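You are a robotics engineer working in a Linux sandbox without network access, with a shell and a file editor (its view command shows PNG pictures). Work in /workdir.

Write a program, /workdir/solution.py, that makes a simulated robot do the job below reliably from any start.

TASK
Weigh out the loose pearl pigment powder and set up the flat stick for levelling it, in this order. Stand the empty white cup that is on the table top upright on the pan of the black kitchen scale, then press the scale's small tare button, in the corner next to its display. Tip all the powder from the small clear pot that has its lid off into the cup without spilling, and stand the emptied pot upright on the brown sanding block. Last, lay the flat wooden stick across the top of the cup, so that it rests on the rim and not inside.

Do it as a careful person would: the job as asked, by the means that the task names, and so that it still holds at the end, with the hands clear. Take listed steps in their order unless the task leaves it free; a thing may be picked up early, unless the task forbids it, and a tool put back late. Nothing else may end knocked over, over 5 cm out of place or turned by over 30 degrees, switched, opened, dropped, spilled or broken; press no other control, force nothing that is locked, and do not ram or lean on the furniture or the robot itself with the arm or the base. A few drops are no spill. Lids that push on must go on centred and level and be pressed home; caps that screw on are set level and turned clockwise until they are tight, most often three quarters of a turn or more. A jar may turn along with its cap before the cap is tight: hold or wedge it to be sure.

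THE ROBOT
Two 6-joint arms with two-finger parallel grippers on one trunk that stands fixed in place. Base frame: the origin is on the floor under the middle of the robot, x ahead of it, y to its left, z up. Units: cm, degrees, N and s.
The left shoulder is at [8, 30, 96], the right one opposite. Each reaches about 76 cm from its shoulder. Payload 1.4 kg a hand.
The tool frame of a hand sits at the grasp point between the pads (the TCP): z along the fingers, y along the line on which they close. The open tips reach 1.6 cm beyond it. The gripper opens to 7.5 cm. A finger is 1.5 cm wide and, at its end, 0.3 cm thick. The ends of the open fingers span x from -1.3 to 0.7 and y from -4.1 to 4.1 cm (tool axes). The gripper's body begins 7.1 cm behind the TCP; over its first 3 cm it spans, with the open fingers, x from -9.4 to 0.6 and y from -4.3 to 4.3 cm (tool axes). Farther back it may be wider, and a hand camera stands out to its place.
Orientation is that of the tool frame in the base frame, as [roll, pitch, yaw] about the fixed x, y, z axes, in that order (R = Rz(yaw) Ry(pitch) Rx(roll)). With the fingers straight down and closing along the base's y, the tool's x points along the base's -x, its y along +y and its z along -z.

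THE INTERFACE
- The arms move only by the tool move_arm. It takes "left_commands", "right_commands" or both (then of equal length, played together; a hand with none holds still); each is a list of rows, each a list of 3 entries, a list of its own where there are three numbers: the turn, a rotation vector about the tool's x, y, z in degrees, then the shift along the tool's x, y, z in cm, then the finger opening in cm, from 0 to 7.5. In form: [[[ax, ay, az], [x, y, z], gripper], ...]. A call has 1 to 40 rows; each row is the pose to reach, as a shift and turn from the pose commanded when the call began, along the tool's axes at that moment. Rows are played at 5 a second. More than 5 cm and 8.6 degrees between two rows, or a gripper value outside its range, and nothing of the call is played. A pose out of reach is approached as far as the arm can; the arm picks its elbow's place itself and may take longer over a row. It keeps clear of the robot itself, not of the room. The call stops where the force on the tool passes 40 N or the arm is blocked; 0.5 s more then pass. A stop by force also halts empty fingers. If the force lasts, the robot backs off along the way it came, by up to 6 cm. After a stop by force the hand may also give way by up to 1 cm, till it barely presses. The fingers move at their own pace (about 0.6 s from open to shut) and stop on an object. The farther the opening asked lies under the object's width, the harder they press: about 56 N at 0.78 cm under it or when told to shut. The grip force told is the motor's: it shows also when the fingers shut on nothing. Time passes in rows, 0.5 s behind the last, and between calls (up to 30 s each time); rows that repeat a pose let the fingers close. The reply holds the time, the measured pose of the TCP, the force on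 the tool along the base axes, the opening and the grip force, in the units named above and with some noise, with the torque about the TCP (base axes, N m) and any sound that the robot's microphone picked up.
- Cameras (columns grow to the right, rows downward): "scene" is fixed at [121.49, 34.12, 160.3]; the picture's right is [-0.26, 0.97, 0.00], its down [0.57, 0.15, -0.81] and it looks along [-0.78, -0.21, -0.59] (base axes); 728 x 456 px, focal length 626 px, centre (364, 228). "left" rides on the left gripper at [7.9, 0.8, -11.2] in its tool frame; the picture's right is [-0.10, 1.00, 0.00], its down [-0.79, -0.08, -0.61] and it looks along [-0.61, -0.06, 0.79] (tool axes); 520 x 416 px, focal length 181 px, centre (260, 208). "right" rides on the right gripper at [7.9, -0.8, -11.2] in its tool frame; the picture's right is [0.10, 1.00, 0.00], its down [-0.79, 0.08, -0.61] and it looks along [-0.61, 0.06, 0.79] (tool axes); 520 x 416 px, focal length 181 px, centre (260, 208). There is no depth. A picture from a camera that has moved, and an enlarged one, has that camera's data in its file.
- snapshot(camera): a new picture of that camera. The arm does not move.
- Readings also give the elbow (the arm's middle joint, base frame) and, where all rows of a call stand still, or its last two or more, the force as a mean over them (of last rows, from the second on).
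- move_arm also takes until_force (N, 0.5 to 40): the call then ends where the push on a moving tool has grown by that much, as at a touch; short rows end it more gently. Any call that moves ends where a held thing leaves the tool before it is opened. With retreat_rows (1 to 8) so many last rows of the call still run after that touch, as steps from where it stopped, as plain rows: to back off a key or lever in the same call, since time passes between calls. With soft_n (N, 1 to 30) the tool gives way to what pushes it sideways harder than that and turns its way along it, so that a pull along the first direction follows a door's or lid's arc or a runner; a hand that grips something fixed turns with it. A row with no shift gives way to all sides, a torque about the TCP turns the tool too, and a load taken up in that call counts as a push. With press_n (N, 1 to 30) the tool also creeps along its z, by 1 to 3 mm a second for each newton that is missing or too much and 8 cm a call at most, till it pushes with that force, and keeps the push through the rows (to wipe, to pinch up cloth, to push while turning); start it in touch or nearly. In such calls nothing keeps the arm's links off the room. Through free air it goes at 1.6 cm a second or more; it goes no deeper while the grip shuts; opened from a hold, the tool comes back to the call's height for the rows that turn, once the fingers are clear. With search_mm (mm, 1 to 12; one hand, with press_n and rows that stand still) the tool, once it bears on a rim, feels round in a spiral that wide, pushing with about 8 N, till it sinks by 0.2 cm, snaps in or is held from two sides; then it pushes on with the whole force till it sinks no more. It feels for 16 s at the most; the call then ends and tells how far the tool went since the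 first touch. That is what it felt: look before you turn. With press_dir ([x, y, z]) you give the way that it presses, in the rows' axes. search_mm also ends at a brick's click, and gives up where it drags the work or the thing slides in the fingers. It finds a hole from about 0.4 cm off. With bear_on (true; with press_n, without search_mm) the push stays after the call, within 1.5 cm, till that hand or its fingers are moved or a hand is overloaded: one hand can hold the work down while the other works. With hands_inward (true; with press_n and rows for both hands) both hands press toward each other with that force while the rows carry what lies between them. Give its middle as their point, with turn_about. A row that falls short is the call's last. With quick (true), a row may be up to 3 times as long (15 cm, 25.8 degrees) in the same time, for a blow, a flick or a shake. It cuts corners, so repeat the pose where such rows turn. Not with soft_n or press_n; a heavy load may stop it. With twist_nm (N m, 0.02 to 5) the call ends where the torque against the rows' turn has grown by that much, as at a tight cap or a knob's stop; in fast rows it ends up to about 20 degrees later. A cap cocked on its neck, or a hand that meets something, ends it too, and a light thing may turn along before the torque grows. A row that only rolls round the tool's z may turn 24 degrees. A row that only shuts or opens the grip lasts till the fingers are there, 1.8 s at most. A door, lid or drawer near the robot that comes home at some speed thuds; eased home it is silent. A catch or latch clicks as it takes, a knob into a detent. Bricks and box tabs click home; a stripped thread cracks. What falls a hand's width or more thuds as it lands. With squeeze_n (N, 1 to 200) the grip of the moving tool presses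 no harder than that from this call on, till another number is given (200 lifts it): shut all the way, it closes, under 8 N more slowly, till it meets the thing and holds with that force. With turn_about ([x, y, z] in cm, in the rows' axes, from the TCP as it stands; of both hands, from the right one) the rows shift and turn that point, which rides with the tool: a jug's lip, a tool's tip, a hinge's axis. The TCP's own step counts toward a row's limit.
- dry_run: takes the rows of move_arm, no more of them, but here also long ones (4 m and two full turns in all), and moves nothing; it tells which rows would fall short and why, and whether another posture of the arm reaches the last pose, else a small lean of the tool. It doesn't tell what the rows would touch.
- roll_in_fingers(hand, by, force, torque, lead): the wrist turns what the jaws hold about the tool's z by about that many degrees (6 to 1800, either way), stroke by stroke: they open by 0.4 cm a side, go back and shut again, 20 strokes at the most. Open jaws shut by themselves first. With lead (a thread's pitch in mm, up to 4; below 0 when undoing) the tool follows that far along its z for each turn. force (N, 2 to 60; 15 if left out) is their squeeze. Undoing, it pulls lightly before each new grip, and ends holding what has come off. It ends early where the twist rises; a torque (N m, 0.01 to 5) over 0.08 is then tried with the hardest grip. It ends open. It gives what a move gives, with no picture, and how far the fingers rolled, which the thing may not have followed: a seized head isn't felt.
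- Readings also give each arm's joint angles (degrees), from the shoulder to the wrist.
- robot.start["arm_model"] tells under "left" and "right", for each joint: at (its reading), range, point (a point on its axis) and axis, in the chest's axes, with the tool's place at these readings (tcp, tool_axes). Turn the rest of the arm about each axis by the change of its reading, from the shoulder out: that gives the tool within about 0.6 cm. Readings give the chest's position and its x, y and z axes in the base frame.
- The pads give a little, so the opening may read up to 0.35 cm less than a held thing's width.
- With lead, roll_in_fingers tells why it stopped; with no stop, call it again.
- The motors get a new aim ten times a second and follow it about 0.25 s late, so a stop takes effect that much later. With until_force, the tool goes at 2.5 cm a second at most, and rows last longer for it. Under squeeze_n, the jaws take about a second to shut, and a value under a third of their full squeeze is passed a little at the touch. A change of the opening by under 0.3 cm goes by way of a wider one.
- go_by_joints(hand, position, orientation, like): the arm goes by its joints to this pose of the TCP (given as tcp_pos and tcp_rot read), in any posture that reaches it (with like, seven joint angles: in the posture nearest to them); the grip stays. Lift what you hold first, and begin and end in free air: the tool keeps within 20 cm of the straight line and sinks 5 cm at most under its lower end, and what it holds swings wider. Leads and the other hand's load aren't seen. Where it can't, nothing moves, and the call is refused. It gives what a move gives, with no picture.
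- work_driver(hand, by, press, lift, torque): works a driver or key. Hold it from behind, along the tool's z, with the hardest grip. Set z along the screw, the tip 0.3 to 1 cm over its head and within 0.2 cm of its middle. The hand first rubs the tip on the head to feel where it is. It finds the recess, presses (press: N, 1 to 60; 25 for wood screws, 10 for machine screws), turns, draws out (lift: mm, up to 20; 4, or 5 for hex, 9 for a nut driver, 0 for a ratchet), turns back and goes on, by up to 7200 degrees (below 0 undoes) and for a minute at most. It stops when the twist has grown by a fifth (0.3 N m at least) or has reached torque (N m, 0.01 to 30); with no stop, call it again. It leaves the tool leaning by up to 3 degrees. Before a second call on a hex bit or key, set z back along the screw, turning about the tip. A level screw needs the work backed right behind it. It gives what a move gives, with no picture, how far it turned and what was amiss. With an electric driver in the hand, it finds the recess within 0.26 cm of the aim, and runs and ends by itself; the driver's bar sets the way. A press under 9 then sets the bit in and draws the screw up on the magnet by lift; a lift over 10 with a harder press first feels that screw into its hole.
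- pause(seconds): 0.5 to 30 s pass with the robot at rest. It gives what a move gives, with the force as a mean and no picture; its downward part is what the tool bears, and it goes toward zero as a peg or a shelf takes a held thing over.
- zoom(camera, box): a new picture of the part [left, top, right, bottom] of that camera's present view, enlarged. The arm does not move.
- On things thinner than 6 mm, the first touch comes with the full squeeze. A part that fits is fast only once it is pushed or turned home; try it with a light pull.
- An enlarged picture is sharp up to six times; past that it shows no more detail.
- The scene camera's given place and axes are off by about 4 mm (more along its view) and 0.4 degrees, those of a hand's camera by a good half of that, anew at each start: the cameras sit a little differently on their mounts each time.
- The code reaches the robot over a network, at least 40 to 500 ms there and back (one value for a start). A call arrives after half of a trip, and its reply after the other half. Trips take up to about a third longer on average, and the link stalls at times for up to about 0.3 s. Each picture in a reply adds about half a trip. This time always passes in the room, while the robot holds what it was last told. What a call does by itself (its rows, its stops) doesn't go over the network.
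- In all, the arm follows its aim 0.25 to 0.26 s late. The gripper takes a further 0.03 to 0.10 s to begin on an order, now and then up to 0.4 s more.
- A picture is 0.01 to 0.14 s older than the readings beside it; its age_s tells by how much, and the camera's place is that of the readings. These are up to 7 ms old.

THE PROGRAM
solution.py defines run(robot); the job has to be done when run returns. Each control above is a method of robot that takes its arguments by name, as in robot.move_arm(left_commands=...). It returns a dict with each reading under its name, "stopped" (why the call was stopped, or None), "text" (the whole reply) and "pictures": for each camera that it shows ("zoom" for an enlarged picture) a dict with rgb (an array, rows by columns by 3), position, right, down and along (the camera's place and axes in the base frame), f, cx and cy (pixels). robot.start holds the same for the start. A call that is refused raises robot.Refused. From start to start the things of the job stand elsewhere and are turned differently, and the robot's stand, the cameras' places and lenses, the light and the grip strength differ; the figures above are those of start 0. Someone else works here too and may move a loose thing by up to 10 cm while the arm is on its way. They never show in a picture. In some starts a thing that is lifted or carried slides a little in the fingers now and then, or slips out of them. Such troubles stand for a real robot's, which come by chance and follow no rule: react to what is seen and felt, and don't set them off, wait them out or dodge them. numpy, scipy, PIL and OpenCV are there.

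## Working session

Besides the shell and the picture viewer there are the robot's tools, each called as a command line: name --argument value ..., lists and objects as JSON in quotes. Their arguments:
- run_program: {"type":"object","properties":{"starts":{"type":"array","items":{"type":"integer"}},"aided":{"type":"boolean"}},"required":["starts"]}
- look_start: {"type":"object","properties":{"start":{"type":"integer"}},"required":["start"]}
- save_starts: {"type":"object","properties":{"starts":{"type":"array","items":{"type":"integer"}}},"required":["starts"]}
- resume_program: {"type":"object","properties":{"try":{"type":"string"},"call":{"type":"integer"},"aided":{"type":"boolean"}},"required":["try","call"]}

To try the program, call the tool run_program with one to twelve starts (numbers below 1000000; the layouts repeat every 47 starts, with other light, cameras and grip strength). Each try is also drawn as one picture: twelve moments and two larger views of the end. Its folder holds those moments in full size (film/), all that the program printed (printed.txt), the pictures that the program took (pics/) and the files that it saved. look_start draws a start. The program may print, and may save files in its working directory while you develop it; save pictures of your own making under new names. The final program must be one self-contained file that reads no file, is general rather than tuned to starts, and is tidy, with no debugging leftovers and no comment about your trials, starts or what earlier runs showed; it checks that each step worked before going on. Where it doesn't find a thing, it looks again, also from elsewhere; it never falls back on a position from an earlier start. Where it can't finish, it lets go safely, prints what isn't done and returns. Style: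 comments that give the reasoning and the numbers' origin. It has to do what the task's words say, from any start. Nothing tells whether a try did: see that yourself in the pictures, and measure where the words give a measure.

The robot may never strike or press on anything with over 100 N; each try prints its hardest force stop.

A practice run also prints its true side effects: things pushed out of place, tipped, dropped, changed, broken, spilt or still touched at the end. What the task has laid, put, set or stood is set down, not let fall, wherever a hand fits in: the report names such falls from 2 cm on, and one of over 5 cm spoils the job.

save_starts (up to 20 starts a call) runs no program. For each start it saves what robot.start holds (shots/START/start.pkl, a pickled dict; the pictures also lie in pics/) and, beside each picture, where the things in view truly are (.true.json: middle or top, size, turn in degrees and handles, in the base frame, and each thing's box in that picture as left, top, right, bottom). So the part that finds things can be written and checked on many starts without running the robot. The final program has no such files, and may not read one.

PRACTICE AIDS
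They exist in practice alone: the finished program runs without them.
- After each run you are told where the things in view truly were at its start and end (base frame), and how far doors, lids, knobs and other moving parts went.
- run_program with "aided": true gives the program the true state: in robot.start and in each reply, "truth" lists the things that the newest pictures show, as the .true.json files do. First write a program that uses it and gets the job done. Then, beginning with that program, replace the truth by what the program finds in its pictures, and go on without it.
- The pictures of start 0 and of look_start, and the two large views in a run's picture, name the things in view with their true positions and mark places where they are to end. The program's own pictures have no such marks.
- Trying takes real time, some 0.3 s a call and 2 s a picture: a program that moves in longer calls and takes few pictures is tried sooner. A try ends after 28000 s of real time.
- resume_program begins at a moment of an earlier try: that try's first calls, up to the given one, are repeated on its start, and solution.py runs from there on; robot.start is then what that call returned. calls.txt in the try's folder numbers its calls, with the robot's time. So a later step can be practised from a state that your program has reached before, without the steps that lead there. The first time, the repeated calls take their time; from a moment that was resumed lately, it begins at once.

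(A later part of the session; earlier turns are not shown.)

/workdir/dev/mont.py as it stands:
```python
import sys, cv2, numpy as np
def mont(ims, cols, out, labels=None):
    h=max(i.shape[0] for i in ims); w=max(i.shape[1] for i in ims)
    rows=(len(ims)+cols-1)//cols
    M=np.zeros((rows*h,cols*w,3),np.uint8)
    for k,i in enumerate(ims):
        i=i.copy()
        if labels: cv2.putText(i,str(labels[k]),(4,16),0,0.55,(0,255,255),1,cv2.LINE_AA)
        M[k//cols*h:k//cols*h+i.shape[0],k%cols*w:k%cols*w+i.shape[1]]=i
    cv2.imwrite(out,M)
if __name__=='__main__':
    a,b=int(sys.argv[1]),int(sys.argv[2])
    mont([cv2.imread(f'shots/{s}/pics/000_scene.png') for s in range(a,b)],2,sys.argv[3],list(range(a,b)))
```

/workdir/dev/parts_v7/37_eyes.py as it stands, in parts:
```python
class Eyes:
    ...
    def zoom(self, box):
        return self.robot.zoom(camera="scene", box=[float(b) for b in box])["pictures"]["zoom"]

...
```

run_program --starts '[174,175,176,177,178,179,181,182]'

```text
start 174: the program ran to its end; ended at 405 s after 159 calls; force stops 0; side effects: none; picture: runs/045_start174/film.png
truly, at the start (base frame, cm): mixing cup middle [69.7, 48.6, 94.7], turned -79.0 degrees; kitchen scale pan top [47.8, 34.7, 91.8], turned -90.0 degrees; kitchen scale tare button middle [37.4, 29.2, 91.9], slid to -0.0 (shut 0.0, open 0.2); pearl pigment pot middle [48.4, 17.8, 104.0], turned -120.0 degrees; sanding block middle [47.6, -2.8, 91.5], turned -66.0 degrees; stir stick middle [43.0, 59.7, 101.9], turned -105.0 degrees; gloss paint tin middle [43.0, 59.7, 95.9], turned -90.0 degrees; kitchen scale middle [46.0, 34.7, 90.9], turned -90.0 degrees
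truly, at the end (base frame, cm): mixing cup middle [47.8, 34.5, 96.5], turned -76.0 degrees; kitchen scale pan top [47.8, 34.7, 91.8], turned -90.0 degrees; kitchen scale tare button middle [37.4, 29.2, 91.9], slid to -0.0 (shut 0.0, open 0.2); pearl pigment pot middle [47.7, -3.2, 95.2], turned -154.0 degrees; sanding block middle [47.6, -2.8, 91.5], turned -66.0 degrees; stir stick middle [48.4, 34.5, 101.4], turned -114.0 degrees; gloss paint tin middle [43.0, 59.7, 95.9], turned -90.0 degrees
truly, parts that move: kitchen scale tare button slides from 0 (shut) to 2 (open) mm: -0 at the start, -0 to 2 on the way, -0 at the end; glove drawer slides from 0 (shut) to 380 (open) mm: 0 at the start, 0 to 0 on the way, 0 at the end; mixing drawer slides from 0 (shut) to 380 (open) mm: 0 at the start, 0 to 0 on the way, 0 at the end; tape tail turns from -8 (shut) to 120 (open) degrees: 0 at the start, 0 to 0 on the way, 0 at the end
Done: the powder is in the tared cup, the pot is on the block and the stick lies across the rim.

start 175: the program ran to its end; ended at 493 s after 173 calls; force stops 0; side effects: none; picture: runs/045_start175/film.png
truly, at the start (base frame, cm): mixing cup middle [66.0, 17.6, 94.7], turned -90.0 degrees; kitchen scale pan top [57.8, 1.6, 91.8], turned -90.0 degrees; kitchen scale tare button middle [47.4, -3.9, 91.9], slid to -0.0 (shut 0.0, open 0.2); pearl pigment pot middle [59.6, -16.8, 104.0], turned -36.0 degrees; sanding block middle [51.0, -34.9, 91.5], turned -139.0 degrees; stir stick middle [53.0, 26.6, 101.9], turned -105.0 degrees; lid middle [47.0, -15.4, 90.5], turned -90.0 degrees; gloss paint tin middle [53.0, 26.6, 95.9], turned -90.0 degrees; gloss paint tin middle [60.0, -15.4, 95.9], turned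 -90.0 degrees; glove drawer middle [61.4, -15.5, 76.5], slid to 0.0 (shut 0.0, open 38.0); clamp drawer middle [61.5, 45.2, 76.5], slid to 0.0 (shut 0.0, open 38.0); kitchen scale middle [56.0, 1.6, 90.9], turned -90.0 degrees
truly, at the end (base frame, cm): mixing cup middle [58.0, 1.5, 96.5], turned -115.0 degrees; kitchen scale pan top [57.8, 1.6, 91.8], turned -90.0 degrees; kitchen scale tare button middle [47.4, -3.9, 91.9], slid to -0.0 (shut 0.0, open 0.2); pearl pigment pot middle [51.2, -34.8, 95.2], turned 21.0 degrees; sanding block middle [51.0, -34.9, 91.5], turned -139.0 degrees; stir stick middle [57.9, 1.0, 101.4], turned -105.0 degrees
truly, parts that move: kitchen scale tare button slides from 0 (shut) to 2 (open) mm: -0 at the start, -0 to 2 on the way, -0 at the end; glove drawer slides from 0 (shut) to 380 (open) mm: 0 at the start, 0 to 0 on the way, 0 at the end; clamp drawer slides from 0 (shut) to 380 (open) mm: 0 at the start, 0 to 0 on the way, 0 at the end
Done: the powder is in the tared cup, the pot is on the block and the stick lies across the rim.

start 176: the program ran to its end; ended at 287 s after 116 calls; force stops 0; side effects: pearl pot tipped; pearl pot was dropped, not set down; something was spilt; picture: runs/045_start176/film.png
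truly, at the start (base frame, cm): mixing cup middle [66.0, 34.3, 94.7], turned -90.0 degrees; kitchen scale pan top [57.8, 18.3, 91.8], turned -90.0 degrees; kitchen scale tare button middle [47.4, 12.8, 91.9], slid to -0.0 (shut 0.0, open 0.2); pearl pigment pot middle [60.3, 0.8, 104.0], turned -110.0 degrees; sanding block middle [44.2, -20.8, 91.5], turned 76.0 degrees; stir stick middle [53.0, 43.3, 101.9], turned -105.0 degrees; gloss paint tin middle [53.0, 43.3, 95.9], turned -90.0 degrees; kitchen scale middle [56.0, 18.3, 90.9], turned -90.0 degrees; lid middle [47.0, 1.3, 90.5], turned -90.0 degrees; glove drawer middle [61.4, -5.5, 76.5], slid to 0.0 (shut 0.0, open 38.0); clamp drawer middle [61.5, 55.2, 76.5], slid to 0.0 (shut 0.0, open 38.0); gloss paint tin middle [60.0, 1.3, 95.9], turned -90.0 degrees; mixing drawer middle [61.5, -56.8, 76.5], slid to 0.0 (shut 0.0, open 38.0)
truly, at the end (base frame, cm): mixing cup middle [58.5, 18.1, 96.5], turned -105.0 degrees; kitchen scale tare button middle [47.4, 12.8, 91.9], slid to -0.0 (shut 0.0, open 0.2); pearl pigment pot middle [70.4, 6.6, 92.3], turned -148.0 degrees; sanding block middle [44.2, -20.8, 91.5], turned 76.0 degrees; stir stick middle [53.0, 43.3, 101.9], turned -105.0 degrees
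truly, parts that move: kitchen scale tare button slides from 0 (shut) to 2 (open) mm: -0 at the start, -0 to 2 on the way, -0 at the end; glove drawer slides from 0 (shut) to 380 (open) mm: 0 at the start, 0 to 0 on the way, 0 at the end; clamp drawer slides from 0 (shut) to 380 (open) mm: 0 at the start, 0 to 0 on the way, 0 at the end; mixing drawer slides from 0 (shut) to 380 (open) mm: 0 at the start, 0 to 0 on the way, 0 at the end
Stopped: the pot is nowhere to be seen. Not done: tipping the powder into the cup, standing the pot on the block, laying the stick across the cup, the last check.

start 177: the program ran to its end; ended at 412 s after 171 calls; force stops 0; side effects: none; picture: runs/045_start177/film.png
truly, at the start (base frame, cm): mixing cup middle [70.8, 23.5, 94.7], turned 79.0 degrees; kitchen scale pan top [52.8, 7.8, 91.8], turned -90.0 degrees; kitchen scale tare button middle [42.4, 2.3, 91.9], slid to -0.0 (shut 0.0, open 0.2); pearl pigment pot middle [57.0, -8.3, 104.0], turned 97.0 degrees; sanding block middle [51.5, -26.2, 91.5], turned 36.0 degrees; stir stick middle [48.0, 32.8, 101.9], turned -105.0 degrees; gloss paint tin middle [48.0, 32.8, 95.9], turned -90.0 degrees; lid middle [42.0, -9.2, 90.5], turned -90.0 degrees; kitchen scale middle [51.0, 7.8, 90.9], turned -90.0 degrees; mixing drawer middle [56.5, -41.8, 76.5], slid to 0.0 (shut 0.0, open 38.0); glove drawer middle [56.4, 9.5, 76.5], slid to 0.0 (shut 0.0, open 38.0); gloss paint tin middle [55.0, -9.2, 95.9], turned -90.0 degrees
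truly, at the end (base frame, cm): mixing cup middle [52.5, 8.0, 96.5], turned 76.0 degrees; kitchen scale pan top [52.8, 7.8, 91.8], turned -90.0 degrees; kitchen scale tare button middle [42.4, 2.3, 91.9], slid to -0.0 (shut 0.0, open 0.2); pearl pigment pot middle [51.7, -26.0, 95.2], turned 132.0 degrees; sanding block middle [51.5, -26.2, 91.5], turned 36.0 degrees; stir stick middle [51.9, 8.1, 101.4], turned -104.0 degrees; gloss paint tin middle [48.0, 32.8, 95.9], turned -90.0 degrees
truly, parts that move: kitchen scale tare button slides from 0 (shut) to 2 (open) mm: -0 at the start, -0 to 2 on the way, -0 at the end; mixing drawer slides from 0 (shut) to 380 (open) mm: 0 at the start, 0 to 0 on the way, 0 at the end; glove drawer slides from 0 (shut) to 380 (open) mm: 0 at the start, 0 to 0 on the way, 0 at the end; heat gun fan turns from 0 (shut) to 360 (open) degrees: 0 at the start, 0 to 0 on the way, 0 at the end
Done: the powder is in the tared cup, the pot is on the block and the stick lies across the rim.

start 178: the program ran to its end; ended at 400 s after 175 calls; force stops 0; side effects: none; picture: runs/045_start178/film.png
truly, at the start (base frame, cm): mixing cup middle [76.6, 12.6, 94.7], turned -4.0 degrees; kitchen scale pan top [57.8, 2.2, 91.8], turned -90.0 degrees; kitchen scale tare button middle [47.4, -3.3, 91.9], slid to -0.0 (shut 0.0, open 0.2); pearl pigment pot middle [57.9, -13.7, 104.0], turned 4.0 degrees; sanding block middle [61.9, -31.8, 91.5], turned 125.0 degrees; stir stick middle [53.0, 27.2, 101.9], turned -105.0 degrees; lid middle [47.0, -14.8, 90.5], turned -90.0 degrees; gloss paint tin middle [53.0, 27.2, 95.9], turned -90.0 degrees; gloss paint tin middle [60.0, -14.8, 95.9], turned -90.0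 degrees; glove drawer middle [61.4, -15.5, 76.5], slid to 0.0 (shut 0.0, open 38.0); clamp drawer middle [61.5, 45.2, 76.5], slid to 0.0 (shut 0.0, open 38.0); kitchen scale middle [56.0, 2.2, 90.9], turned -90.0 degrees
truly, at the end (base frame, cm): mixing cup middle [57.6, 2.2, 96.5], turned -5.0 degrees; kitchen scale pan top [57.8, 2.2, 91.8], turned -90.0 degrees; kitchen scale tare button middle [47.4, -3.3, 91.9], slid to -0.0 (shut 0.0, open 0.2); pearl pigment pot middle [61.8, -31.8, 95.2], turned -43.0 degrees; sanding block middle [61.9, -31.8, 91.5], turned 125.0 degrees; stir stick middle [57.1, 2.3, 101.4], turned -105.0 degrees
truly, parts that move: kitchen scale tare button slides from 0 (shut) to 2 (open) mm: -0 at the start, -0 to 0.9 on the way, -0 at the end; glove drawer slides from 0 (shut) to 380 (open) mm: 0 at the start, 0 to 0 on the way, 0 at the end; clamp drawer slides from 0 (shut) to 380 (open) mm: 0 at the start, 0 to 0 on the way, 0 at the end; mixing drawer slides from 0 (shut) to 380 (open) mm: 0 at the start, 0 to 0 on the way, 0 at the end; cam clamp lever turns from 0 (shut) to 90 (open) degrees: 0 at the start, 0 to 0 on the way, 0 at the end
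Done: the powder is in the tared cup, the pot is on the block and the stick lies across the rim.

start 179: the program ran to its end; ended at 402 s after 168 calls; force stops 0; side effects: none; picture: runs/045_start179/film.png
truly, at the start (base frame, cm): mixing cup middle [71.1, 27.0, 94.7], turned 24.0 degrees; kitchen scale pan top [52.8, 11.9, 91.8], turned -90.0 degrees; kitchen scale tare button middle [42.4, 6.4, 91.9], slid to -0.0 (shut 0.0, open 0.2); pearl pigment pot middle [53.4, -3.1, 104.0], turned 0.0 degrees; sanding block middle [46.1, -29.1, 91.5], turned 106.0 degrees; stir stick middle [48.0, 36.9, 101.9], turned -105.0 degrees; gloss paint tin middle [48.0, 36.9, 95.9], turned -90.0 degrees; kitchen scale middle [51.0, 11.9, 90.9], turned -90.0 degrees; lid middle [42.0, -5.1, 90.5], turned -90.0 degrees; gloss paint tin middle [55.0, -5.1, 95.9], turned -90.0 degrees; mixing drawer middle [56.5, -51.8, 76.5], slid to 0.0 (shut 0.0, open 38.0); glove drawer middle [56.4, -0.5, 76.5], slid to 0.0 (shut 0.0, open 38.0)
truly, at the end (base frame, cm): mixing cup middle [52.8, 11.8, 96.5], turned 32.0 degrees; kitchen scale pan top [52.8, 11.9, 91.8], turned -90.0 degrees; kitchen scale tare button middle [42.4, 6.4, 91.9], slid to -0.0 (shut 0.0, open 0.2); pearl pigment pot middle [46.2, -29.5, 95.2], turned -64.0 degrees; sanding block middle [46.1, -29.1, 91.5], turned 106.0 degrees; stir stick middle [53.3, 11.5, 101.4], turned -115.0 degrees; gloss paint tin middle [48.0, 36.9, 95.9], turned -90.0 degrees
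truly, parts that move: kitchen scale tare button slides from 0 (shut) to 2 (open) mm: -0 at the start, -0 to 1.6 on the way, -0 at the end; mixing drawer slides from 0 (shut) to 380 (open) mm: 0 at the start, 0 to 0 on the way, 0 at the end; glove drawer slides from 0 (shut) to 380 (open) mm: 0 at the start, 0 to 0 on the way, 0 at the end
Done: the powder is in the tared cup, the pot is on the block and the stick lies across the rim.

start 181: the program ran to its end; ended at 394 s after 166 calls; force stops 0; side effects: none; picture: runs/045_start181/film.png
truly, at the start (base frame, cm): mixing cup middle [61.2, 23.3, 94.7], turned 27.0 degrees; kitchen scale pan top [52.8, -5.4, 91.8], turned -90.0 degrees; kitchen scale tare button middle [42.4, -10.9, 91.9], slid to -0.0 (shut 0.0, open 0.2); pearl pigment pot middle [56.1, -21.5, 104.0], turned -170.0 degrees; sanding block middle [50.0, -40.9, 91.5], turned 57.0 degrees; stir stick middle [48.0, 19.6, 101.9], turned -105.0 degrees; lid middle [42.0, -22.4, 90.5], turned -90.0 degrees; gloss paint tin middle [48.0, 19.6, 95.9], turned -90.0 degrees; gloss paint tin middle [55.0, -22.4, 95.9], turned -90.0 degrees; kitchen scale middle [51.0, -5.4, 90.9], turned -90.0 degrees; glove drawer middle [56.4, -5.5, 76.5], slid to 0.0 (shut 0.0, open 38.0); clamp drawer middle [56.5, 55.2, 76.5], slid to 0.0 (shut 0.0, open 38.0); mixing drawer middle [56.5, -56.8, 76.5], slid to 0.0 (shut 0.0, open 38.0)
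truly, at the end (base frame, cm): mixing cup middle [53.0, -5.5, 96.5], turned 23.0 degrees; kitchen scale pan top [52.8, -5.4, 91.8], turned -90.0 degrees; kitchen scale tare button middle [42.4, -10.9, 91.9], slid to -0.0 (shut 0.0, open 0.2); pearl pigment pot middle [50.1, -40.8, 95.2], turned -113.0 degrees; sanding block middle [50.0, -40.9, 91.5], turned 57.0 degrees; stir stick middle [53.1, -6.3, 101.4], turned -105.0 degrees
truly, parts that move: kitchen scale tare button slides from 0 (shut) to 2 (open) mm: -0 at the start, -0 to 2 on the way, -0 at the end; glove drawer slides from 0 (shut) to 380 (open) mm: 0 at the start, 0 to 0 on the way, 0 at the end; clamp drawer slides from 0 (shut) to 380 (open) mm: 0 at the start, 0 to 0 on the way, 0 at the end; mixing drawer slides from 0 (shut) to 380 (open) mm: 0 at the start, 0 to 0 on the way, 0 at the end
Done: the powder is in the tared cup, the pot is on the block and the stick lies across the rim.

start 182: the program ran to its end; ended at 422 s after 166 calls; force stops 0; side effects: none; picture: runs/045_start182/film.png
truly, at the start (base frame, cm): mixing cup middle [74.8, 4.6, 94.7], turned -25.0 degrees; kitchen scale pan top [57.8, -4.4, 91.8], turned -90.0 degrees; kitchen scale tare button middle [47.4, -9.9, 91.9], slid to -0.0 (shut 0.0, open 0.2); pearl pigment pot middle [61.1, -21.7, 104.0], turned 8.0 degrees; sanding block middle [49.3, -39.2, 91.5], turned 94.0 degrees; stir stick middle [53.0, 20.6, 101.9], turned -105.0 degrees; lid middle [47.0, -21.4, 90.5], turned -90.0 degrees; gloss paint tin middle [53.0, 20.6, 95.9], turned -90.0 degrees; gloss paint tin middle [60.0, -21.4, 95.9], turned -90.0 degrees; glove drawer middle [61.4, -15.5, 76.5], slid to 0.0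 (shut 0.0, open 38.0); kitchen scale middle [56.0, -4.4, 90.9], turned -90.0 degrees; clamp drawer middle [61.5, 45.2, 76.5], slid to 0.0 (shut 0.0, open 38.0)
truly, at the end (base frame, cm): mixing cup middle [57.9, -4.3, 96.5], turned 4.0 degrees; kitchen scale pan top [57.8, -4.4, 91.8], turned -90.0 degrees; kitchen scale tare button middle [47.4, -9.9, 91.9], slid to -0.0 (shut 0.0, open 0.2); pearl pigment pot middle [49.7, -39.4, 95.2], turned -25.0 degrees; sanding block middle [49.3, -39.2, 91.5], turned 94.0 degrees; stir stick middle [58.0, -4.9, 101.4], turned -105.0 degrees
truly, parts that move: kitchen scale tare button slides from 0 (shut) to 2 (open) mm: -0 at the start, -0 to 1.2 on the way, -0 at the end; glove drawer slides from 0 (shut) to 380 (open) mm: 0 at the start, 0 to 0 on the way, 0 at the end; clamp drawer slides from 0 (shut) to 380 (open) mm: 0 at the start, 0 to 0 on the way, 0 at the end; cam clamp lever turns from 0 (shut) to 90 (open) degrees: 0 at the start, 0 to 0 on the way, 0 at the end
Done: the powder is in the tared cup, the pot is on the block and the stick lies across the rim.
```

View /workdir/runs/045_start176/film.png

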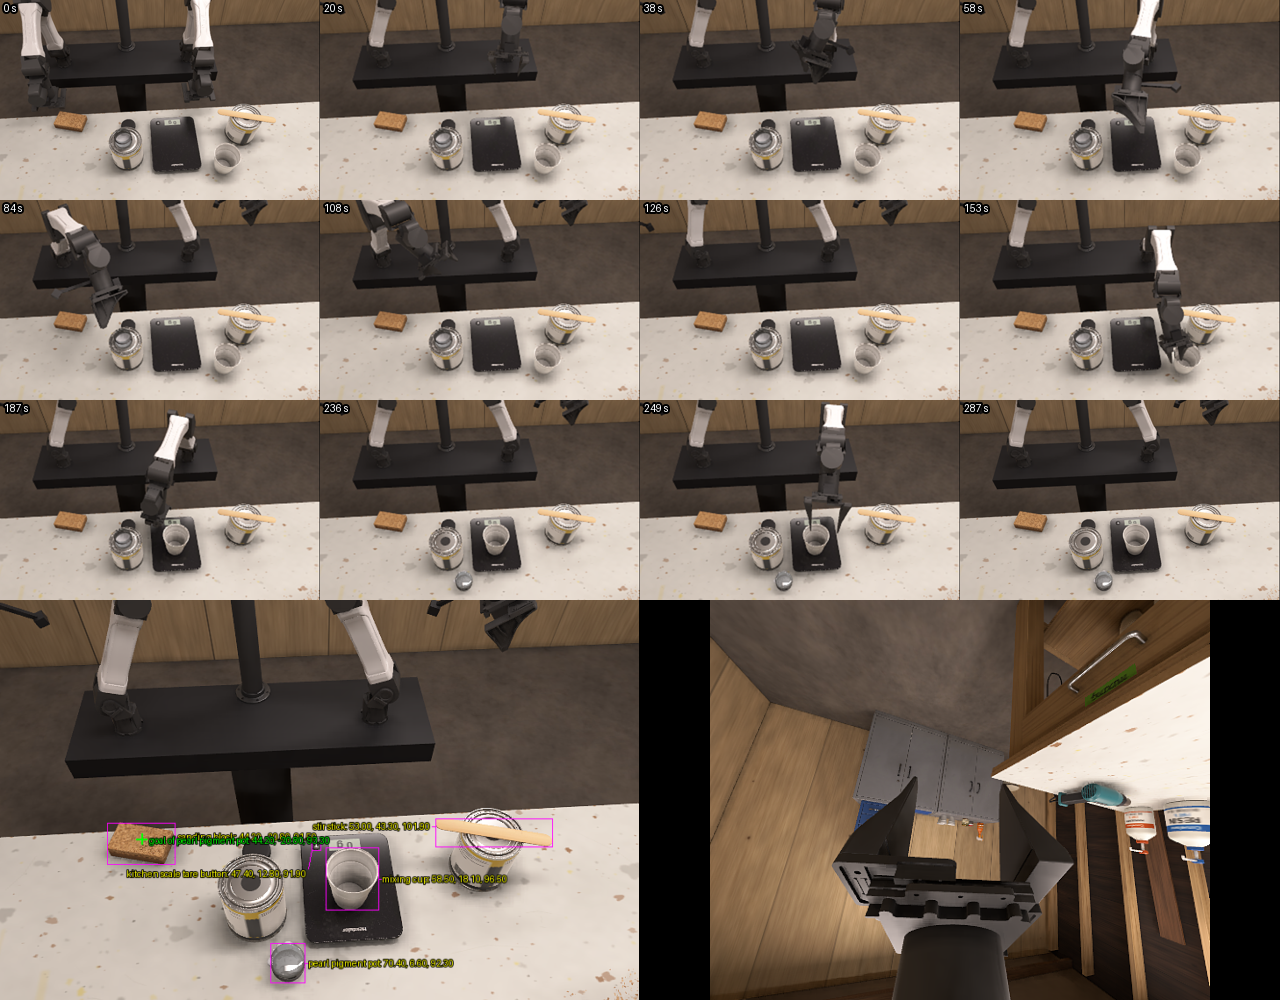

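```bash
cd /workdir && ls runs/045_start176 runs/045_start176/pics | head -120; cat runs/045_start176/calls.txt | cut -c1-220 | sed -n 55,120p; cat dev/pm.py
```

```text
runs/045_start176:
calls.txt
film
film.png
pics
printed.txt
solution.py

runs/045_start176/pics:
000_left.json
000_left.png
000_right.json
000_right.png
000_scene.json
000_scene.png
004_scene.json
004_scene.png
005_zoom.json
005_zoom.png
006_zoom.json
006_zoom.png
007_zoom.json
007_zoom.png
008_zoom.json
008_zoom.png
011_left.json
011_left.png
013_left.json
013_left.png
016_left.json
016_left.png
018_left.json
018_left.png
021_left.json
021_left.png
024_left.json
024_left.png
027_left.json
027_left.png
029_left.json
029_left.png
032_left.json
032_left.png
038_right.json
038_right.png
040_right.json
040_right.png
043_right.json
043_right.png
045_right.json
045_right.png
048_right.json
048_right.png
051_right.json
051_right.png
054_right.json
054_right.png
056_right.json
056_right.png
059_right.json
059_right.png
068_left.json
068_left.png
069_zoom.json
069_zoom.png
076_left.json
076_left.png
077_zoom.json
077_zoom.png
080_left.json
080_left.png
081_zoom.json
081_zoom.png
084_left.json
084_left.png
085_zoom.json
085_zoom.png
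091_left.json
091_left.png
092_zoom.json
092_zoom.png
095_left.json
095_left.png
096_zoom.json
096_zoom.png
106_left.json
106_left.png
107_zoom.json
107_zoom.png
110_left.json
110_left.png
111_zoom.json
111_zoom.png
115_left.json
115_left.png
116_zoom.json
116_zoom.png
122_scene.json
122_scene.png
123_zoom.json
123_zoom.png
124_zoom.json
124_zoom.png
125_zoom.json
125_zoom.png
126_zoom.json
126_zoom.png
128_left.json
128_left.png
131_left.json
131_left.png
133_left.json
133_left.png
137_right.json
137_right.png
139_right.json
139_right.png
141_right.json
141_right.png
55 151.7 s move_arm
56 152.6 s move_arm
57 153.3 s move_arm
58 153.4 s snapshot
59 153.6 s zoom
60 157.3 s move_arm
61 159.4 s move_arm
62 159.6 s snapshot
63 159.7 s zoom
64 164.6 s move_arm
65 164.7 s snapshot
66 165.2 s zoom
67 169.1 s move_arm
68 170.7 s move_arm
69 172.9 s move_arm
70 175.3 s move_arm
71 175.3 s snapshot
72 175.5 s zoom
73 179.3 s move_arm
74 183.7 s move_arm
75 183.8 s snapshot
76 184.3 s zoom
77 187.5 s move_arm
78 188.4 s move_arm
79 190.2 s move_arm
80 191.6 s move_arm
81 194.7 s move_arm
82 203.4 s move_arm
83 208.0 s move_arm
84 208.1 s snapshot
85 208.3 s zoom
86 211.1 s move_arm
87 212.8 s move_arm
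88 212.9 s snapshot
89 213.1 s zoom
90 216.8 s move_arm
91 218.4 s move_arm
92 218.5 s snapshot
93 218.7 s zoom
94 222.7 s move_arm
95 224.7 s move_arm
96 227.3 s move_arm
97 235.9 s move_arm
98 236.0 s snapshot
99 236.2 s zoom
100 236.3 s zoom
101 236.4 s zoom
102 236.6 s zoom
103 244.3 s move_arm
104 244.4 s snapshot
105 249.0 s move_arm
106 249.1 s snapshot
107 253.6 s move_arm
108 253.7 s snapshot
109 260.7 s move_arm
110 269.4 s move_arm
111 269.5 s snapshot
112 274.1 s move_arm
113 274.2 s snapshot
114 278.7 s move_arm
115 278.8 s snapshot
116 287.4 s move_arm
# montage of named pictures of a run: pm.py RUNDIR name name ...
import sys,cv2,glob
sys.path.insert(0,'/workdir/dev')
from mont import mont
d=sys.argv[1]; ims=[];lab=[]
for n in sys.argv[2:]:
    f=glob.glob(f'{d}/pics/{int(n):03d}_*.png')[0]; im=cv2.imread(f); ims.append(cv2.resize(im,(400,320))); lab.append(f.split('/')[-1][:-4])
mont(ims,4,'/workdir/dev/m0.png',lab)
```

```bash
cd /workdir && python3 dev/pm.py runs/045_start176 106 107 110 111 115 116 122 125; sed -n '/^class Job/,$p' solution.py
```

```text
class Job:
    def __init__(self, robot):
        self.arms = [Arm(robot, side) for side in ("left", "right")]
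        self.eyes = Eyes(robot, self.arms)
        self.things, self.others = self.eyes.things, self.eyes.others
        # What is held, by which arm and how: `way` as last seen, `first_way` as gripped; `home` is where it stood.
        self.name = self.arm = self.grip = self.way = self.first_way = self.home = None
        self.faint = set()  # things that are known to be in place although they show poorly from close by
        self.tipped = self.emptied = False

    # Moving the empty hands. One arm works at a time and the other is parked, so they cannot meet.

    def parked(self, arm):
        return PARK * [arm.out * arm.axes[0, 2], 1, 1, 1, 1, 1]

    def move(self, arm, goal):
        arm.rise = 0.0
        if not play({arm: route(arm, goal, self.others())}):
            raise Trouble("the %s arm was stopped on its way" % arm.side)

    def park(self, arms):
        for arm in arms:
            if abs(arm.q - self.parked(arm)).max() > 10:
                self.move(arm, arm.true_pose(self.parked(arm)))

    def travel(self, arm, goal):
        self.park([other for other in self.arms if other is not arm])
        self.move(arm, goal)

    def wake(self):
        """Before anything is known: lift the hands well over the bench's edge, fold the arms, swing them out."""
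        play({arm: arm.readings_for(line(arm.now, shifted(arm.now, max(0.0, BENCH + 11 - arm.now[2, 3]) * UP), 2.5))
              for arm in self.arms})
        folded = {arm: np.r_[arm.q[0], PARK[1:]] for arm in self.arms}
        play({arm: thinned(arm, np.r_[np.linspace(arm.q, q, 30), np.linspace(q, self.parked(arm), 30)])
              for arm, q in folded.items()})

    # Looking.

    def overhead(self, arm, places):
        """Hand pictures from these places, each with the hand pointing down as far as it may and can."""
        middle = 0.8 * bearing(self.things["scale"].foot - arm.base) if "scale" in self.things else -20 * arm.out
        views = []
        for swing, distance, height, least, yaw, roll in places:
            goals = [arm.polar(middle + swing, distance, BENCH + height, pitch, yaw, roll)
                     for pitch in range(least, 90, 5)]
            for goal in [goal for goal in goals if arm.ease(goal) > 1.2][:1]:
                self.travel(arm, goal)
                views.append(self.eyes.hand_view(arm))
        return views

    def prepare(self):
        """Find the things, calibrate both arms, and check the things with the corrected cameras."""
        self.wake()
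        whole = self.eyes.whole()
        self.eyes.chart(whole)
        names = "tin 1", "tin 2", "cup", "scale", "stick", "block", "lid", "pot"  # what hides or carries comes first
        for name in names:
            self.eyes.seek(name, [whole])
        self.eyes.chart(whole)  # once more, now without the things
        views = []
        for arm in self.arms:
            views += self.overhead(arm, CALIBRATING)
            if self.eyes.cal.count(arm) < 3:
                raise Trouble("the %s hand's pictures cannot be matched to the bench" % arm.side)
        self.park(self.arms)
        for view in views + [whole]:
            view.frame = view.correct(view.given)
        for name, thing in list(self.things.items()):
            self.eyes.seek(name, [whole], thing.foot, 3)
            if not self.eyes.confirmed(name, views):
                del self.things[name]
        for name in names:
            if name not in self.things and name != "lid" and not self.eyes.seek(name, views[::3] + [whole]):
                if name.startswith("tin"):
                    self.hunt(name)
                else:
                    self.find(name)

    def hunt(self, name):
        """Search the whole bench with the scene camera, then with both hands' cameras as well; True if found."""
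        views = [self.eyes.whole()]
        if self.eyes.seek(name, views, least=SURE, fallen=self.emptied):  # one view is too little to call a spill
            return True
        for arm in self.arms:
            views += self.overhead(arm, [(arm.out * swing, *rest) for swing, *rest in SEARCHING])
        self.park(self.arms)
        return self.eyes.seek(name, views, least=SURE / 3, fallen=True)  # a chance fit does not hold in all views

    def find(self, name):
        """With the arms out of the way, look where the thing was, and then everywhere."""
        self.park(self.arms)
        if name in self.things and self.eyes.look(name, self.eyes.views(self.things[name].top)):
            return
        if not self.hunt(name):
            raise Trouble("the %s is nowhere to be seen" % name)

    def see(self, name, arm=None):
        if not self.eyes.look(name, self.eyes.views(self.things[name].top, arm, learn=False)):
            self.find(name)
        return self.things[name]

    def still_there(self, name, views):
        """True: a thing is so near its old place that the plan holds; False: it is elsewhere; None: missing."""
        old = self.things[name]
        if self.eyes.look(name, views) is False and name not in self.faint:
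            return None
        return bool(self.things[name].shift_from(old) < 1.5)

    def find_missing(self, name):
        """If a thing that did not show from close by has not moved, only the close view was poor."""
        old = self.things[name]
        self.find(name)
        if self.things[name].shift_from(old) < 1:
            self.faint.add(name)

    # Taking, carrying and setting down.

    def take(self, name, uses, then):
        """Pick a thing up. It is looked at from the stand-off, and again with the fingers round it."""
        for _ in range(7):
            arm, self.things[name], grip, way = plan_take(self.arms, self.things[name], uses, self.others(name), then)
            if abs(arm.gap - grip.opening) > 0.3:
                arm.fingers(grip.opening, 2)
            self.travel(arm, self.things[name].frame @ way[-1])
            there = self.still_there(name, self.eyes.views(self.things[name].top, arm))
            if there:
                arm.go(*(self.things[name].frame @ way[:0:-1]))
                arm.go(self.things[name].frame @ way[0], step=0.5, within=0.2)
                there = self.still_there(name, self.eyes.views(self.things[name].top, arm, learn=False))
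                if there and arm.settle(self.things[name].frame @ way[0], 0.35) and self.lift(arm, name, grip, way):
                    self.faint.discard(name)
                    return
                self.withdraw(arm, grip, way)
                self.see(name, arm)
            elif there is None:
                self.find_missing(name)
        raise Trouble("the %s could not be picked up" % name)

    def lift(self, arm, name, grip, way):
        """Shut the fingers and lift by 2.5 cm; True if the thing came along as it was gripped, else set it back."""
        thing = self.things[name]
        arm.fingers(0, 5, grip.squeeze, 3)
        if not grip.holds(arm.gap):
            return False
        self.arm, self.name, self.grip = arm, name, grip
        stands = [t.top for t in self.others(name) if t.kind == "tin" and t.distance(thing.foot) < 0.5]
        self.home = stands[0] if stands else np.r_[thing.foot[:2], level_under(thing, self.others(name))]
        self.way = self.first_way = regripped(way, np.linalg.inv(thing.frame) @ arm.now)
        self.carry(line(arm.now, drawn_in(arm, shifted(arm.now, 2.5 * UP)), 0.6))
        views = self.eyes.views(thing.top, arm, learn=False)
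        in_hand = self.feel(views)
        stayed = likeness(thing.kind, thing.frame[None], views)[0][0] > max(ENOUGH[thing.kind], in_hand)
        if not stayed and not slid(self.first_way, self.way, 2.2 if name == "cup" else 1.2):  # a pinch draws the rim in
            return True
        self.name, self.things[name] = None, thing
        arm.go(thing.frame @ (way if stayed else self.way)[0], step=0.6)
        return False

    def feel(self, views):
        """Update the pose of the held thing and the hold on it; returns how well it shows."""
        expected = Thing(self.name, self.arm.now @ np.linalg.inv(self.way[0]), -1)
        thing = self.eyes.in_hand(self.name, expected.frame, self.arm.now, views) or expected
        self.things[self.name] = thing
        self.way = regripped(self.way, np.linalg.inv(thing.frame) @ self.arm.now)
        return thing.score

    def carry(self, poses):
        done = self.arm.follow(poses)
        self.things[self.name] = Thing(self.name, self.arm.now @ np.linalg.inv(self.way[0]))
        if "left the tool" in self.arm.reply["text"] or not self.grip.holds(self.arm.gap):
            raise Lost()
        if not done:
            raise Hindered()

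    def arrived(self, target):
        """Look at the goal of a carry and at the held thing; True if the goal is where it was thought to be."""
        views = self.eyes.views((self.things[target].top + self.things[self.name].top) / 2, self.arm, radius=18)
        there = target == self.name or self.still_there(target, views)
        if there is None:
            raise Hindered(target)
        self.feel(views)
        if target == "cup" and not there and not cup_on_pan(self.things["cup"], self.things["scale"]):
            raise Hindered()  # it has to go back on the pan first
        return there

    def withdraw(self, arm, grip, way):
        """Open gently and go back the way the hand came to a thing."""
        if arm.grip != grip.opening:
            arm.fingers(grip.opening, 2, steps=4)
        arm.go(*(arm.now @ np.linalg.inv(way[0]) @ way[1:]), step=0.8)

    def plan_release(self, spot):
        """(Carry, tool poses from the release back, the thing as it will stand).

        If it has swivelled so that the hand cannot set it down level, it is set down at the slant that the hand
        had when it took it, if need be from a little higher, but always from under 2 cm.
        """
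        unswivelled = regripped(self.first_way, pose(self.first_way[0, :3, :3], self.way[0, :3, 3]))
        for way, rise in ((self.way, 0), (unswivelled, 0), (unswivelled, 0.7), (unswivelled, 1.4)):
            thing = Thing(self.name, self.arm.now @ np.linalg.inv(way[0]))
            _, carry, release = plan_put(self.arm, thing, self.grip, way, spot + rise * UP, self.others(self.name))
            if carry is not None:
                return carry, release, Thing(self.name, pose((release[0] @ np.linalg.inv(way[0]))[:3, :3], spot))
        raise Hindered()

    def lowered(self, level, target):
        """Break a long way down with a second look, at a height that clears the block even if it has been moved."""
        by = self.things[self.name].foot[2] - level - (SIZES["block"][2] + 0.5)
        if by < 4:
            return True
        self.carry(line(self.arm.now, shifted(self.arm.now, -by * UP)))
        return self.arrived(target)

    def put(self, spot, target):
        """Stand the held thing on `spot()`, a place that moves with the thing named `target`."""
        arm, name = self.arm, self.name
        for _ in range(4):
            self.carry(self.plan_release(spot())[0])
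            if self.arrived(target) and self.lowered(spot()[2], target):
                break
        else:
            raise Hindered()
        carry, release, thing = self.plan_release(spot())
        # Aim 2 mm high: to let a thing down by that much is gentler than to press it on its stand.
        goal, above = (shifted(release[0], height * UP) for height in (0.2, 1.4))
        if np.linalg.norm(turn_of(np.linalg.inv(goal) @ arm.now)) > 15:
            self.carry(carry)
        self.carry(line(arm.now, above))
        arm.settle(above, 0.4)
        arm.go(goal, step=0.35, within=0.3)
        self.name, self.things[name] = None, thing
        self.withdraw(arm, self.grip, release)

    def put_back(self):
        """Stand the held thing where it stood or, if that is out of reach with this hold, a little nearer."""
        inward = -heading(bearing(self.home - self.arm.base))
        for nearer in (0, 1.5, 3 if self.home[2] < BENCH + 1 else 0):
            try:
                return self.put(lambda: self.home + nearer * inward, self.name)
            except Hindered:
                pass
        raise Trouble("the %s cannot be put back" % self.name)

    def recover(self):
        """After a thing has slipped out: open, draw back and find it again."""
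        name, self.name = self.name, None
        self.withdraw(self.arm, self.grip, self.way)
        del self.things[name]
        self.find(name)
        if self.things[name].lies and not self.emptied:
            raise Trouble("the pot slipped out of the fingers and fell over with the powder in it")

    def attempt(self, step, complaint):
        """Repeat a step that takes a thing and stands it down, until it reports that it has worked."""
        for _ in range(5):
            try:
                try:
                    if step():
                        return
                except Hindered as missing:
                    self.put_back()
                    for name in missing.args:
                        self.find_missing(name)
            except Lost:
                self.recover()
        raise Trouble(complaint)

    def bring(self, name, target, point, done):
        """Move a thing to a point of another one, until a look at it shows `done(thing, target)`."""
        def spot():
            return self.things[target].at(point)

        def then(arm, thing, grip, way):
            return plan_put(arm, thing, grip, way, spot(), self.others(name))[0]

        def step():
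            if target == "cup":
                self.restore_cup()
            if target == "block" and self.things[name].lies:
                self.onto_tin(name)
            self.take(name, USES[name], then)
            self.put(spot, target)
            return done(self.see(name, self.arm), self.things[target])

        self.attempt(step, "the %s does not stay on the %s" % (name, target))

    def onto_tin(self, name):
        """Set the pot or the stick on a free tin, away from the cup. Up there a level hand has room for its camera."""
        other = self.things["stick" if name == "pot" else "pot"]
        tins = [(tin.distance(self.things["cup"].top), key) for key, tin in self.things.items()
                if tin.kind == "tin" and tin.distance(other.foot) > 2]
        if not tins:
            raise Trouble("there is nothing high to set the %s on" % name)
        self.bring(name, max(tins)[1], SIZES["tin"][2] * UP, rests_on)

    # The steps.

    def place_cup(self):
        self.bring("cup", "scale", PAN, lambda cup, scale: cup_on_pan(cup, scale, 2.0))

    def restore_cup(self):
        """Stand the cup on the pan again if it or the scale has been moved; True if that was needed."""
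        cup = self.things["cup"]
        if cup_on_pan(cup, self.things["scale"]) or cup_on_pan(cup, self.see("scale")):
            return False
        if cup.distance(self.things["stick"].foot) < 1:
            self.onto_tin("stick")
        self.place_cup()
        return True

    def tare(self):
        """Press until the button clicks. It travels 2 mm; the rest of the depth makes the soft arm bear on it."""
        for depth in (0.6, 0.8, 1.0, 1.2, 1.2):
            self.restore_cup()
            button = self.things["scale"].at(BUTTON)
            arm, way = plan_press(self.arms, button, self.others("scale"))
            if arm.grip:
                arm.fingers(0, 4, 10)
            self.travel(arm, way[-1])
            views = self.eyes.views(self.things["scale"].top, arm)
            there = {name: self.still_there(name, views) for name in ("scale", "cup")}
            for name in there:
                if there[name] is None:
                    self.find_missing(name)
            if not all(there.values()):
                continue
            way = shifted(way, self.things["scale"].at(BUTTON) - button)
            arm.go(way[1], step=0.8, within=0.2)
            arm.go(shifted(way[0], -depth * UP), step=0.3)
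            heard = arm.reply["text"]
            arm.go(way[-1])
            if "click" in heard + arm.reply["text"]:
                return
        raise Trouble("the tare button gave no click")

    def plan_tipping(self, arm, pot, grip, way):
        """(Cost, carry to the cup, poses of the pour)."""
        cost, poses = plan_pour(arm, way[0], self.things["cup"], self.others("pot"))
        if poses is None:
            return cost, None, None
        beside_cup = shifted(poses[0] @ np.linalg.inv(way[0]), -1.8 * UP)  # a carry ends 1.8 cm or more over its goal
        more, carry = plan_carry(arm, pot, grip, way[0], beside_cup, self.others("pot"))
        return cost + more, carry, poses

    def ready_to_tip(self):
        """(Carry, poses of the pour) for the pot as it is held now. A changed hold is renewed, not poured with."""
        _, carry, poses = self.plan_tipping(self.arm, self.things["pot"], self.grip, self.way)
        if carry is None or slid(self.first_way, self.way):
            raise Hindered()
        return carry, poses

    def tip(self):
        """Take the pot, turn it upside down over the cup and stand it back; True if it is empty."""
        if self.restore_cup() and not self.tipped:
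            self.tare()
        if self.things["pot"].foot[2] < BENCH + 8:
            self.onto_tin("pot")
        self.take("pot", ["pour"], lambda *plan: self.plan_tipping(*plan)[0])
        for _ in range(4):
            self.carry(self.ready_to_tip()[0])
            if self.arrived("cup"):
                break
        else:
            raise Hindered()
        poses = self.ready_to_tip()[1]
        self.tipped = True
        # From 70 degrees on at a third of the pace, so that the powder trickles; then rock out what clings.
        slowly = [blend(a, b, 3) for a, b in zip(poses[7:], poses[8:])]
        self.carry(np.concatenate([line(self.arm.now, poses[0]), poses[1:8]] + slowly))
        self.carry(poses[[-2, -3, -2, -1, -1] * 2])
        self.emptied, before = upside_down_over(self.things["pot"], self.things["cup"]), self.way
        self.carry(poses[::-1])
        # The pot was where the readings put it only if it still sits in the fingers as it did.
        self.arrived("pot")
        self.emptied = self.emptied and not slid(before, self.way)
        self.put_back()
        self.see("pot", self.arm)
        return self.emptied

    def pour(self):
        self.attempt(lambda: self.emptied or self.tip(), "the pot could not be emptied")

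    def place_pot(self):
        self.bring("pot", "block", SIZES["block"][2] * UP, rests_on)

    def place_stick(self):
        self.bring("stick", "cup", SIZES["cup"][2] * UP, stick_on_rim)

    def finish(self):
        """With the hands clear, look at everything once more and put right what has not held."""
        for _ in range(3):
            self.park(self.arms)
            scale, cup, block, pot, stick = (self.see(name) for name in ("scale", "cup", "block", "pot", "stick"))
            if not rests_on(pot, block):
                self.place_pot()
            elif not (stick_on_rim(stick, cup) and cup_on_pan(cup, scale, 4.0)):
                self.place_stick()
            else:
                return
        raise Trouble("the things do not stay as they were set")

    def give_up(self):
        """Set down whatever is held, where it came from or else right below, and clear the hands."""
        try:
            if self.name:
                self.put_back()
        except Trouble:
            thing = self.things[self.name]
            height = apply(thing.frame, thing.solid())[:, 2].min() - level_under(thing, self.others(self.name))
            self.arm.go(shifted(self.arm.now, (0.2 - height) * UP), step=0.5)
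            self.withdraw(self.arm, self.grip, self.way)
        except Lost:
            self.withdraw(self.arm, self.grip, self.way)
        self.park(self.arms)


def run(robot):
    job = Job(robot)
    steps = [("finding the things", job.prepare),
             ("standing the cup on the scale", job.place_cup),
             ("pressing tare", job.tare),
             ("tipping the powder into the cup", job.pour),
             ("standing the pot on the block", job.place_pot),
             ("laying the stick across the cup", job.place_stick),
             ("the last check", job.finish)]
    for k, (_, step) in enumerate(steps):
        try:
            step()
        except (Trouble, robot.Refused) as reason:
            print("Stopped: %s. Not done: %s." % (reason, ", ".join(what for what, _ in steps[k:])))
            try:
                job.give_up()
            except (Trouble, robot.Refused) as reason:
                print("The hands could not be cleared: %s." % reason)
            return
    print("Done: the powder is in the tared cup, the pot is on the block and the stick lies across the rim.")
```

View /workdir/dev/m0.png

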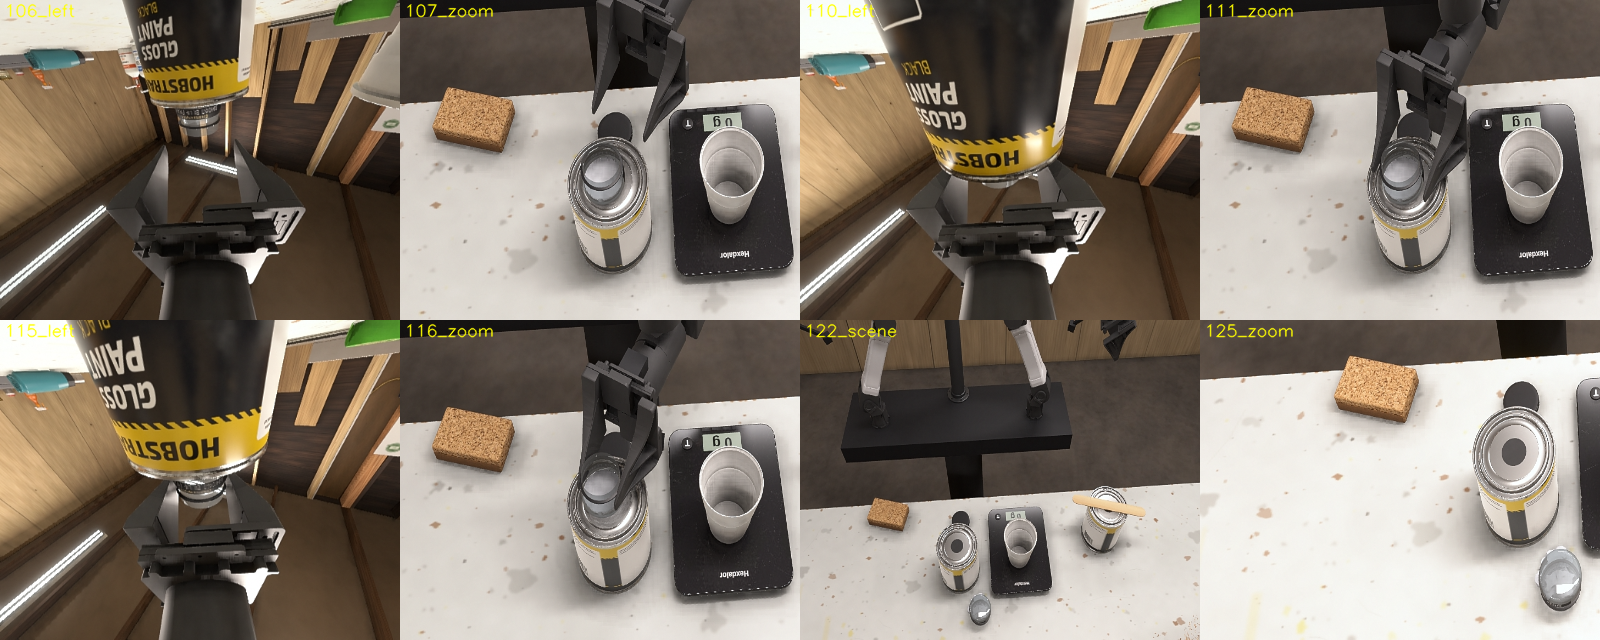

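```bash
cd /workdir && cat > solution.py <<'E'
def run(robot):
    print(robot.start["text"])
    print(robot.zoom(camera="scene", box=[200,200,520,456])["text"][:100])
E
ls runs/045_start176/film; grep -n "GRIPS\|class Grip" -A14 dev/parts/40_plan.py | head -120
```

```text
00_0s.png
01_20s.png
02_38s.png
03_58s.png
04_84s.png
05_108s.png
06_126s.png
07_153s.png
08_187s.png
09_236s.png
10_249s.png
11_287s.png
84:class Grip:
85-    """One manner of holding a thing, in its variants.
86-
87-    `ways` are tool poses in the thing's frame, from the hold back to a stand-off; `cost` ranks them. `opening`
88-    is that of the approach, and `held` the span of finger gaps that mean the thing is between the pads. Squeezes
89-    of 20 and 25 N hold a few grams very firmly and spare the thin plastic.
90-    """
91-
92-    def __init__(self, use):
93-        back = np.array([0, 1.5, 3, 4.5])[:, None]
94-        if use == "cup":
95-            # At 8.8 cm it is wider than the hand opens, so its wall is pinched just under the rim, with the
96-            # fingers rolled to the wall's slope. A steep hand is best, but only a flat one reaches far. The
97-            # fingertip's square corner dips in so far that the rim cuts it in a chord of 4.2 cm, centred on the
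98-            # pinch, as a longer chord tilts the cup. But it dips 1.4 cm at least, since a stretched arm's height
```

resume_program --try "045_start176" --call 94

```text
start 176: the program ran to its end; ended at 223 s after 1 calls; force stops 0; side effects: pearl pot tipped; pearl pot was dropped, not set down; something was spilt; picture: runs/046_start176/film.png
truly, at the start (base frame, cm): mixing cup middle [66.0, 34.3, 94.7], turned -90.0 degrees; kitchen scale pan top [57.8, 18.3, 91.8], turned -90.0 degrees; kitchen scale tare button middle [47.4, 12.8, 91.9], slid to -0.0 (shut 0.0, open 0.2); pearl pigment pot middle [60.3, 0.8, 104.0], turned -110.0 degrees; sanding block middle [44.2, -20.8, 91.5], turned 76.0 degrees; stir stick middle [53.0, 43.3, 101.9], turned -105.0 degrees; gloss paint tin middle [53.0, 43.3, 95.9], turned -90.0 degrees; kitchen scale middle [56.0, 18.3, 90.9], turned -90.0 degrees; lid middle [47.0, 1.3, 90.5], turned -90.0 degrees; glove drawer middle [61.4, -5.5, 76.5], slid to 0.0 (shut 0.0, open 38.0); clamp drawer middle [61.5, 55.2, 76.5], slid to 0.0 (shut 0.0, open 38.0); gloss paint tin middle [60.0, 1.3, 95.9], turned -90.0 degrees; mixing drawer middle [61.5, -56.8, 76.5], slid to 0.0 (shut 0.0, open 38.0)
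truly, at the end (base frame, cm): mixing cup middle [58.5, 18.1, 96.5], turned -105.0 degrees; kitchen scale tare button middle [47.4, 12.8, 91.9], slid to -0.0 (shut 0.0, open 0.2); pearl pigment pot middle [70.4, 6.6, 92.3], turned -148.0 degrees; sanding block middle [44.2, -20.8, 91.5], turned 76.0 degrees; stir stick middle [53.0, 43.3, 101.9], turned -105.0 degrees; kitchen scale middle [56.0, 18.3, 90.9], turned -90.0 degrees; gloss paint tin middle [60.0, 1.3, 95.9], turned -90.0 degrees; lid middle [47.0, 1.3, 90.5], turned -90.0 degrees; gloss paint tin middle [53.0, 43.3, 95.9], turned -90.0 degrees; glove drawer middle [61.4, -5.5, 76.5], slid to 0.0 (shut 0.0, open 38.0)
truly, parts that move: kitchen scale tare button slides from 0 (shut) to 2 (open) mm: -0 at the start, -0 to 2 on the way, -0 at the end; glove drawer slides from 0 (shut) to 380 (open) mm: 0 at the start, 0 to 0 on the way, 0 at the end; clamp drawer slides from 0 (shut) to 380 (open) mm: 0 at the start, 0 to 0 on the way, 0 at the end; mixing drawer slides from 0 (shut) to 380 (open) mm: 0 at the start, 0 to 0 on the way, 0 at the end
clock: 222.7
left_tcp_pos: [60.05, 15.28, 107.33]
left_tcp_rot: [87.7, 89.2, 61.8]
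left_wrist_force: [-6.0, 1.5, -1.8]
left_ft_torque: [-0.03, -0.1, 0.0]
left_finger_gap: 2.17
left_finger_force: 0.1
left_joint angles: [10.9, 15.6, 0.0, 110.8, -36.4, 75.1, -0.8]
left_elbow: [14.93, 28.38, 121.58]
right_tcp_pos: [11.9, -52.95, 112.19]
right_tcp_rot: [179.3, 40.0, 104.3]
right_wrist_force: [0.6, 0.7, 0.4]
right_ft_torque: [0.0, 0.0, -0.03]
right_finger_gap: 7.51
right_finger_force: 0.1
right_joint angles: [-76.2, -26.0, 0.0, 97.0, 69.0, 89.1, -0.3]
right_elbow: [3.46, -20.61, 119.55]
left joints allow a turn about the tool's z of: [110.0, -110.0]
chest position: [0.02, 0.01, 96.0]
chest axes: [[1.0, 0.0, 0.0], [0.0, 1.0, 0.0], [0.0, 0.0, 1.0]]
heard: thud
stopped in row 15 (left hand): the held thing left the tool; the commanded pose is now the measured one
1.78 times; it has an f, cx and cy of its own
```

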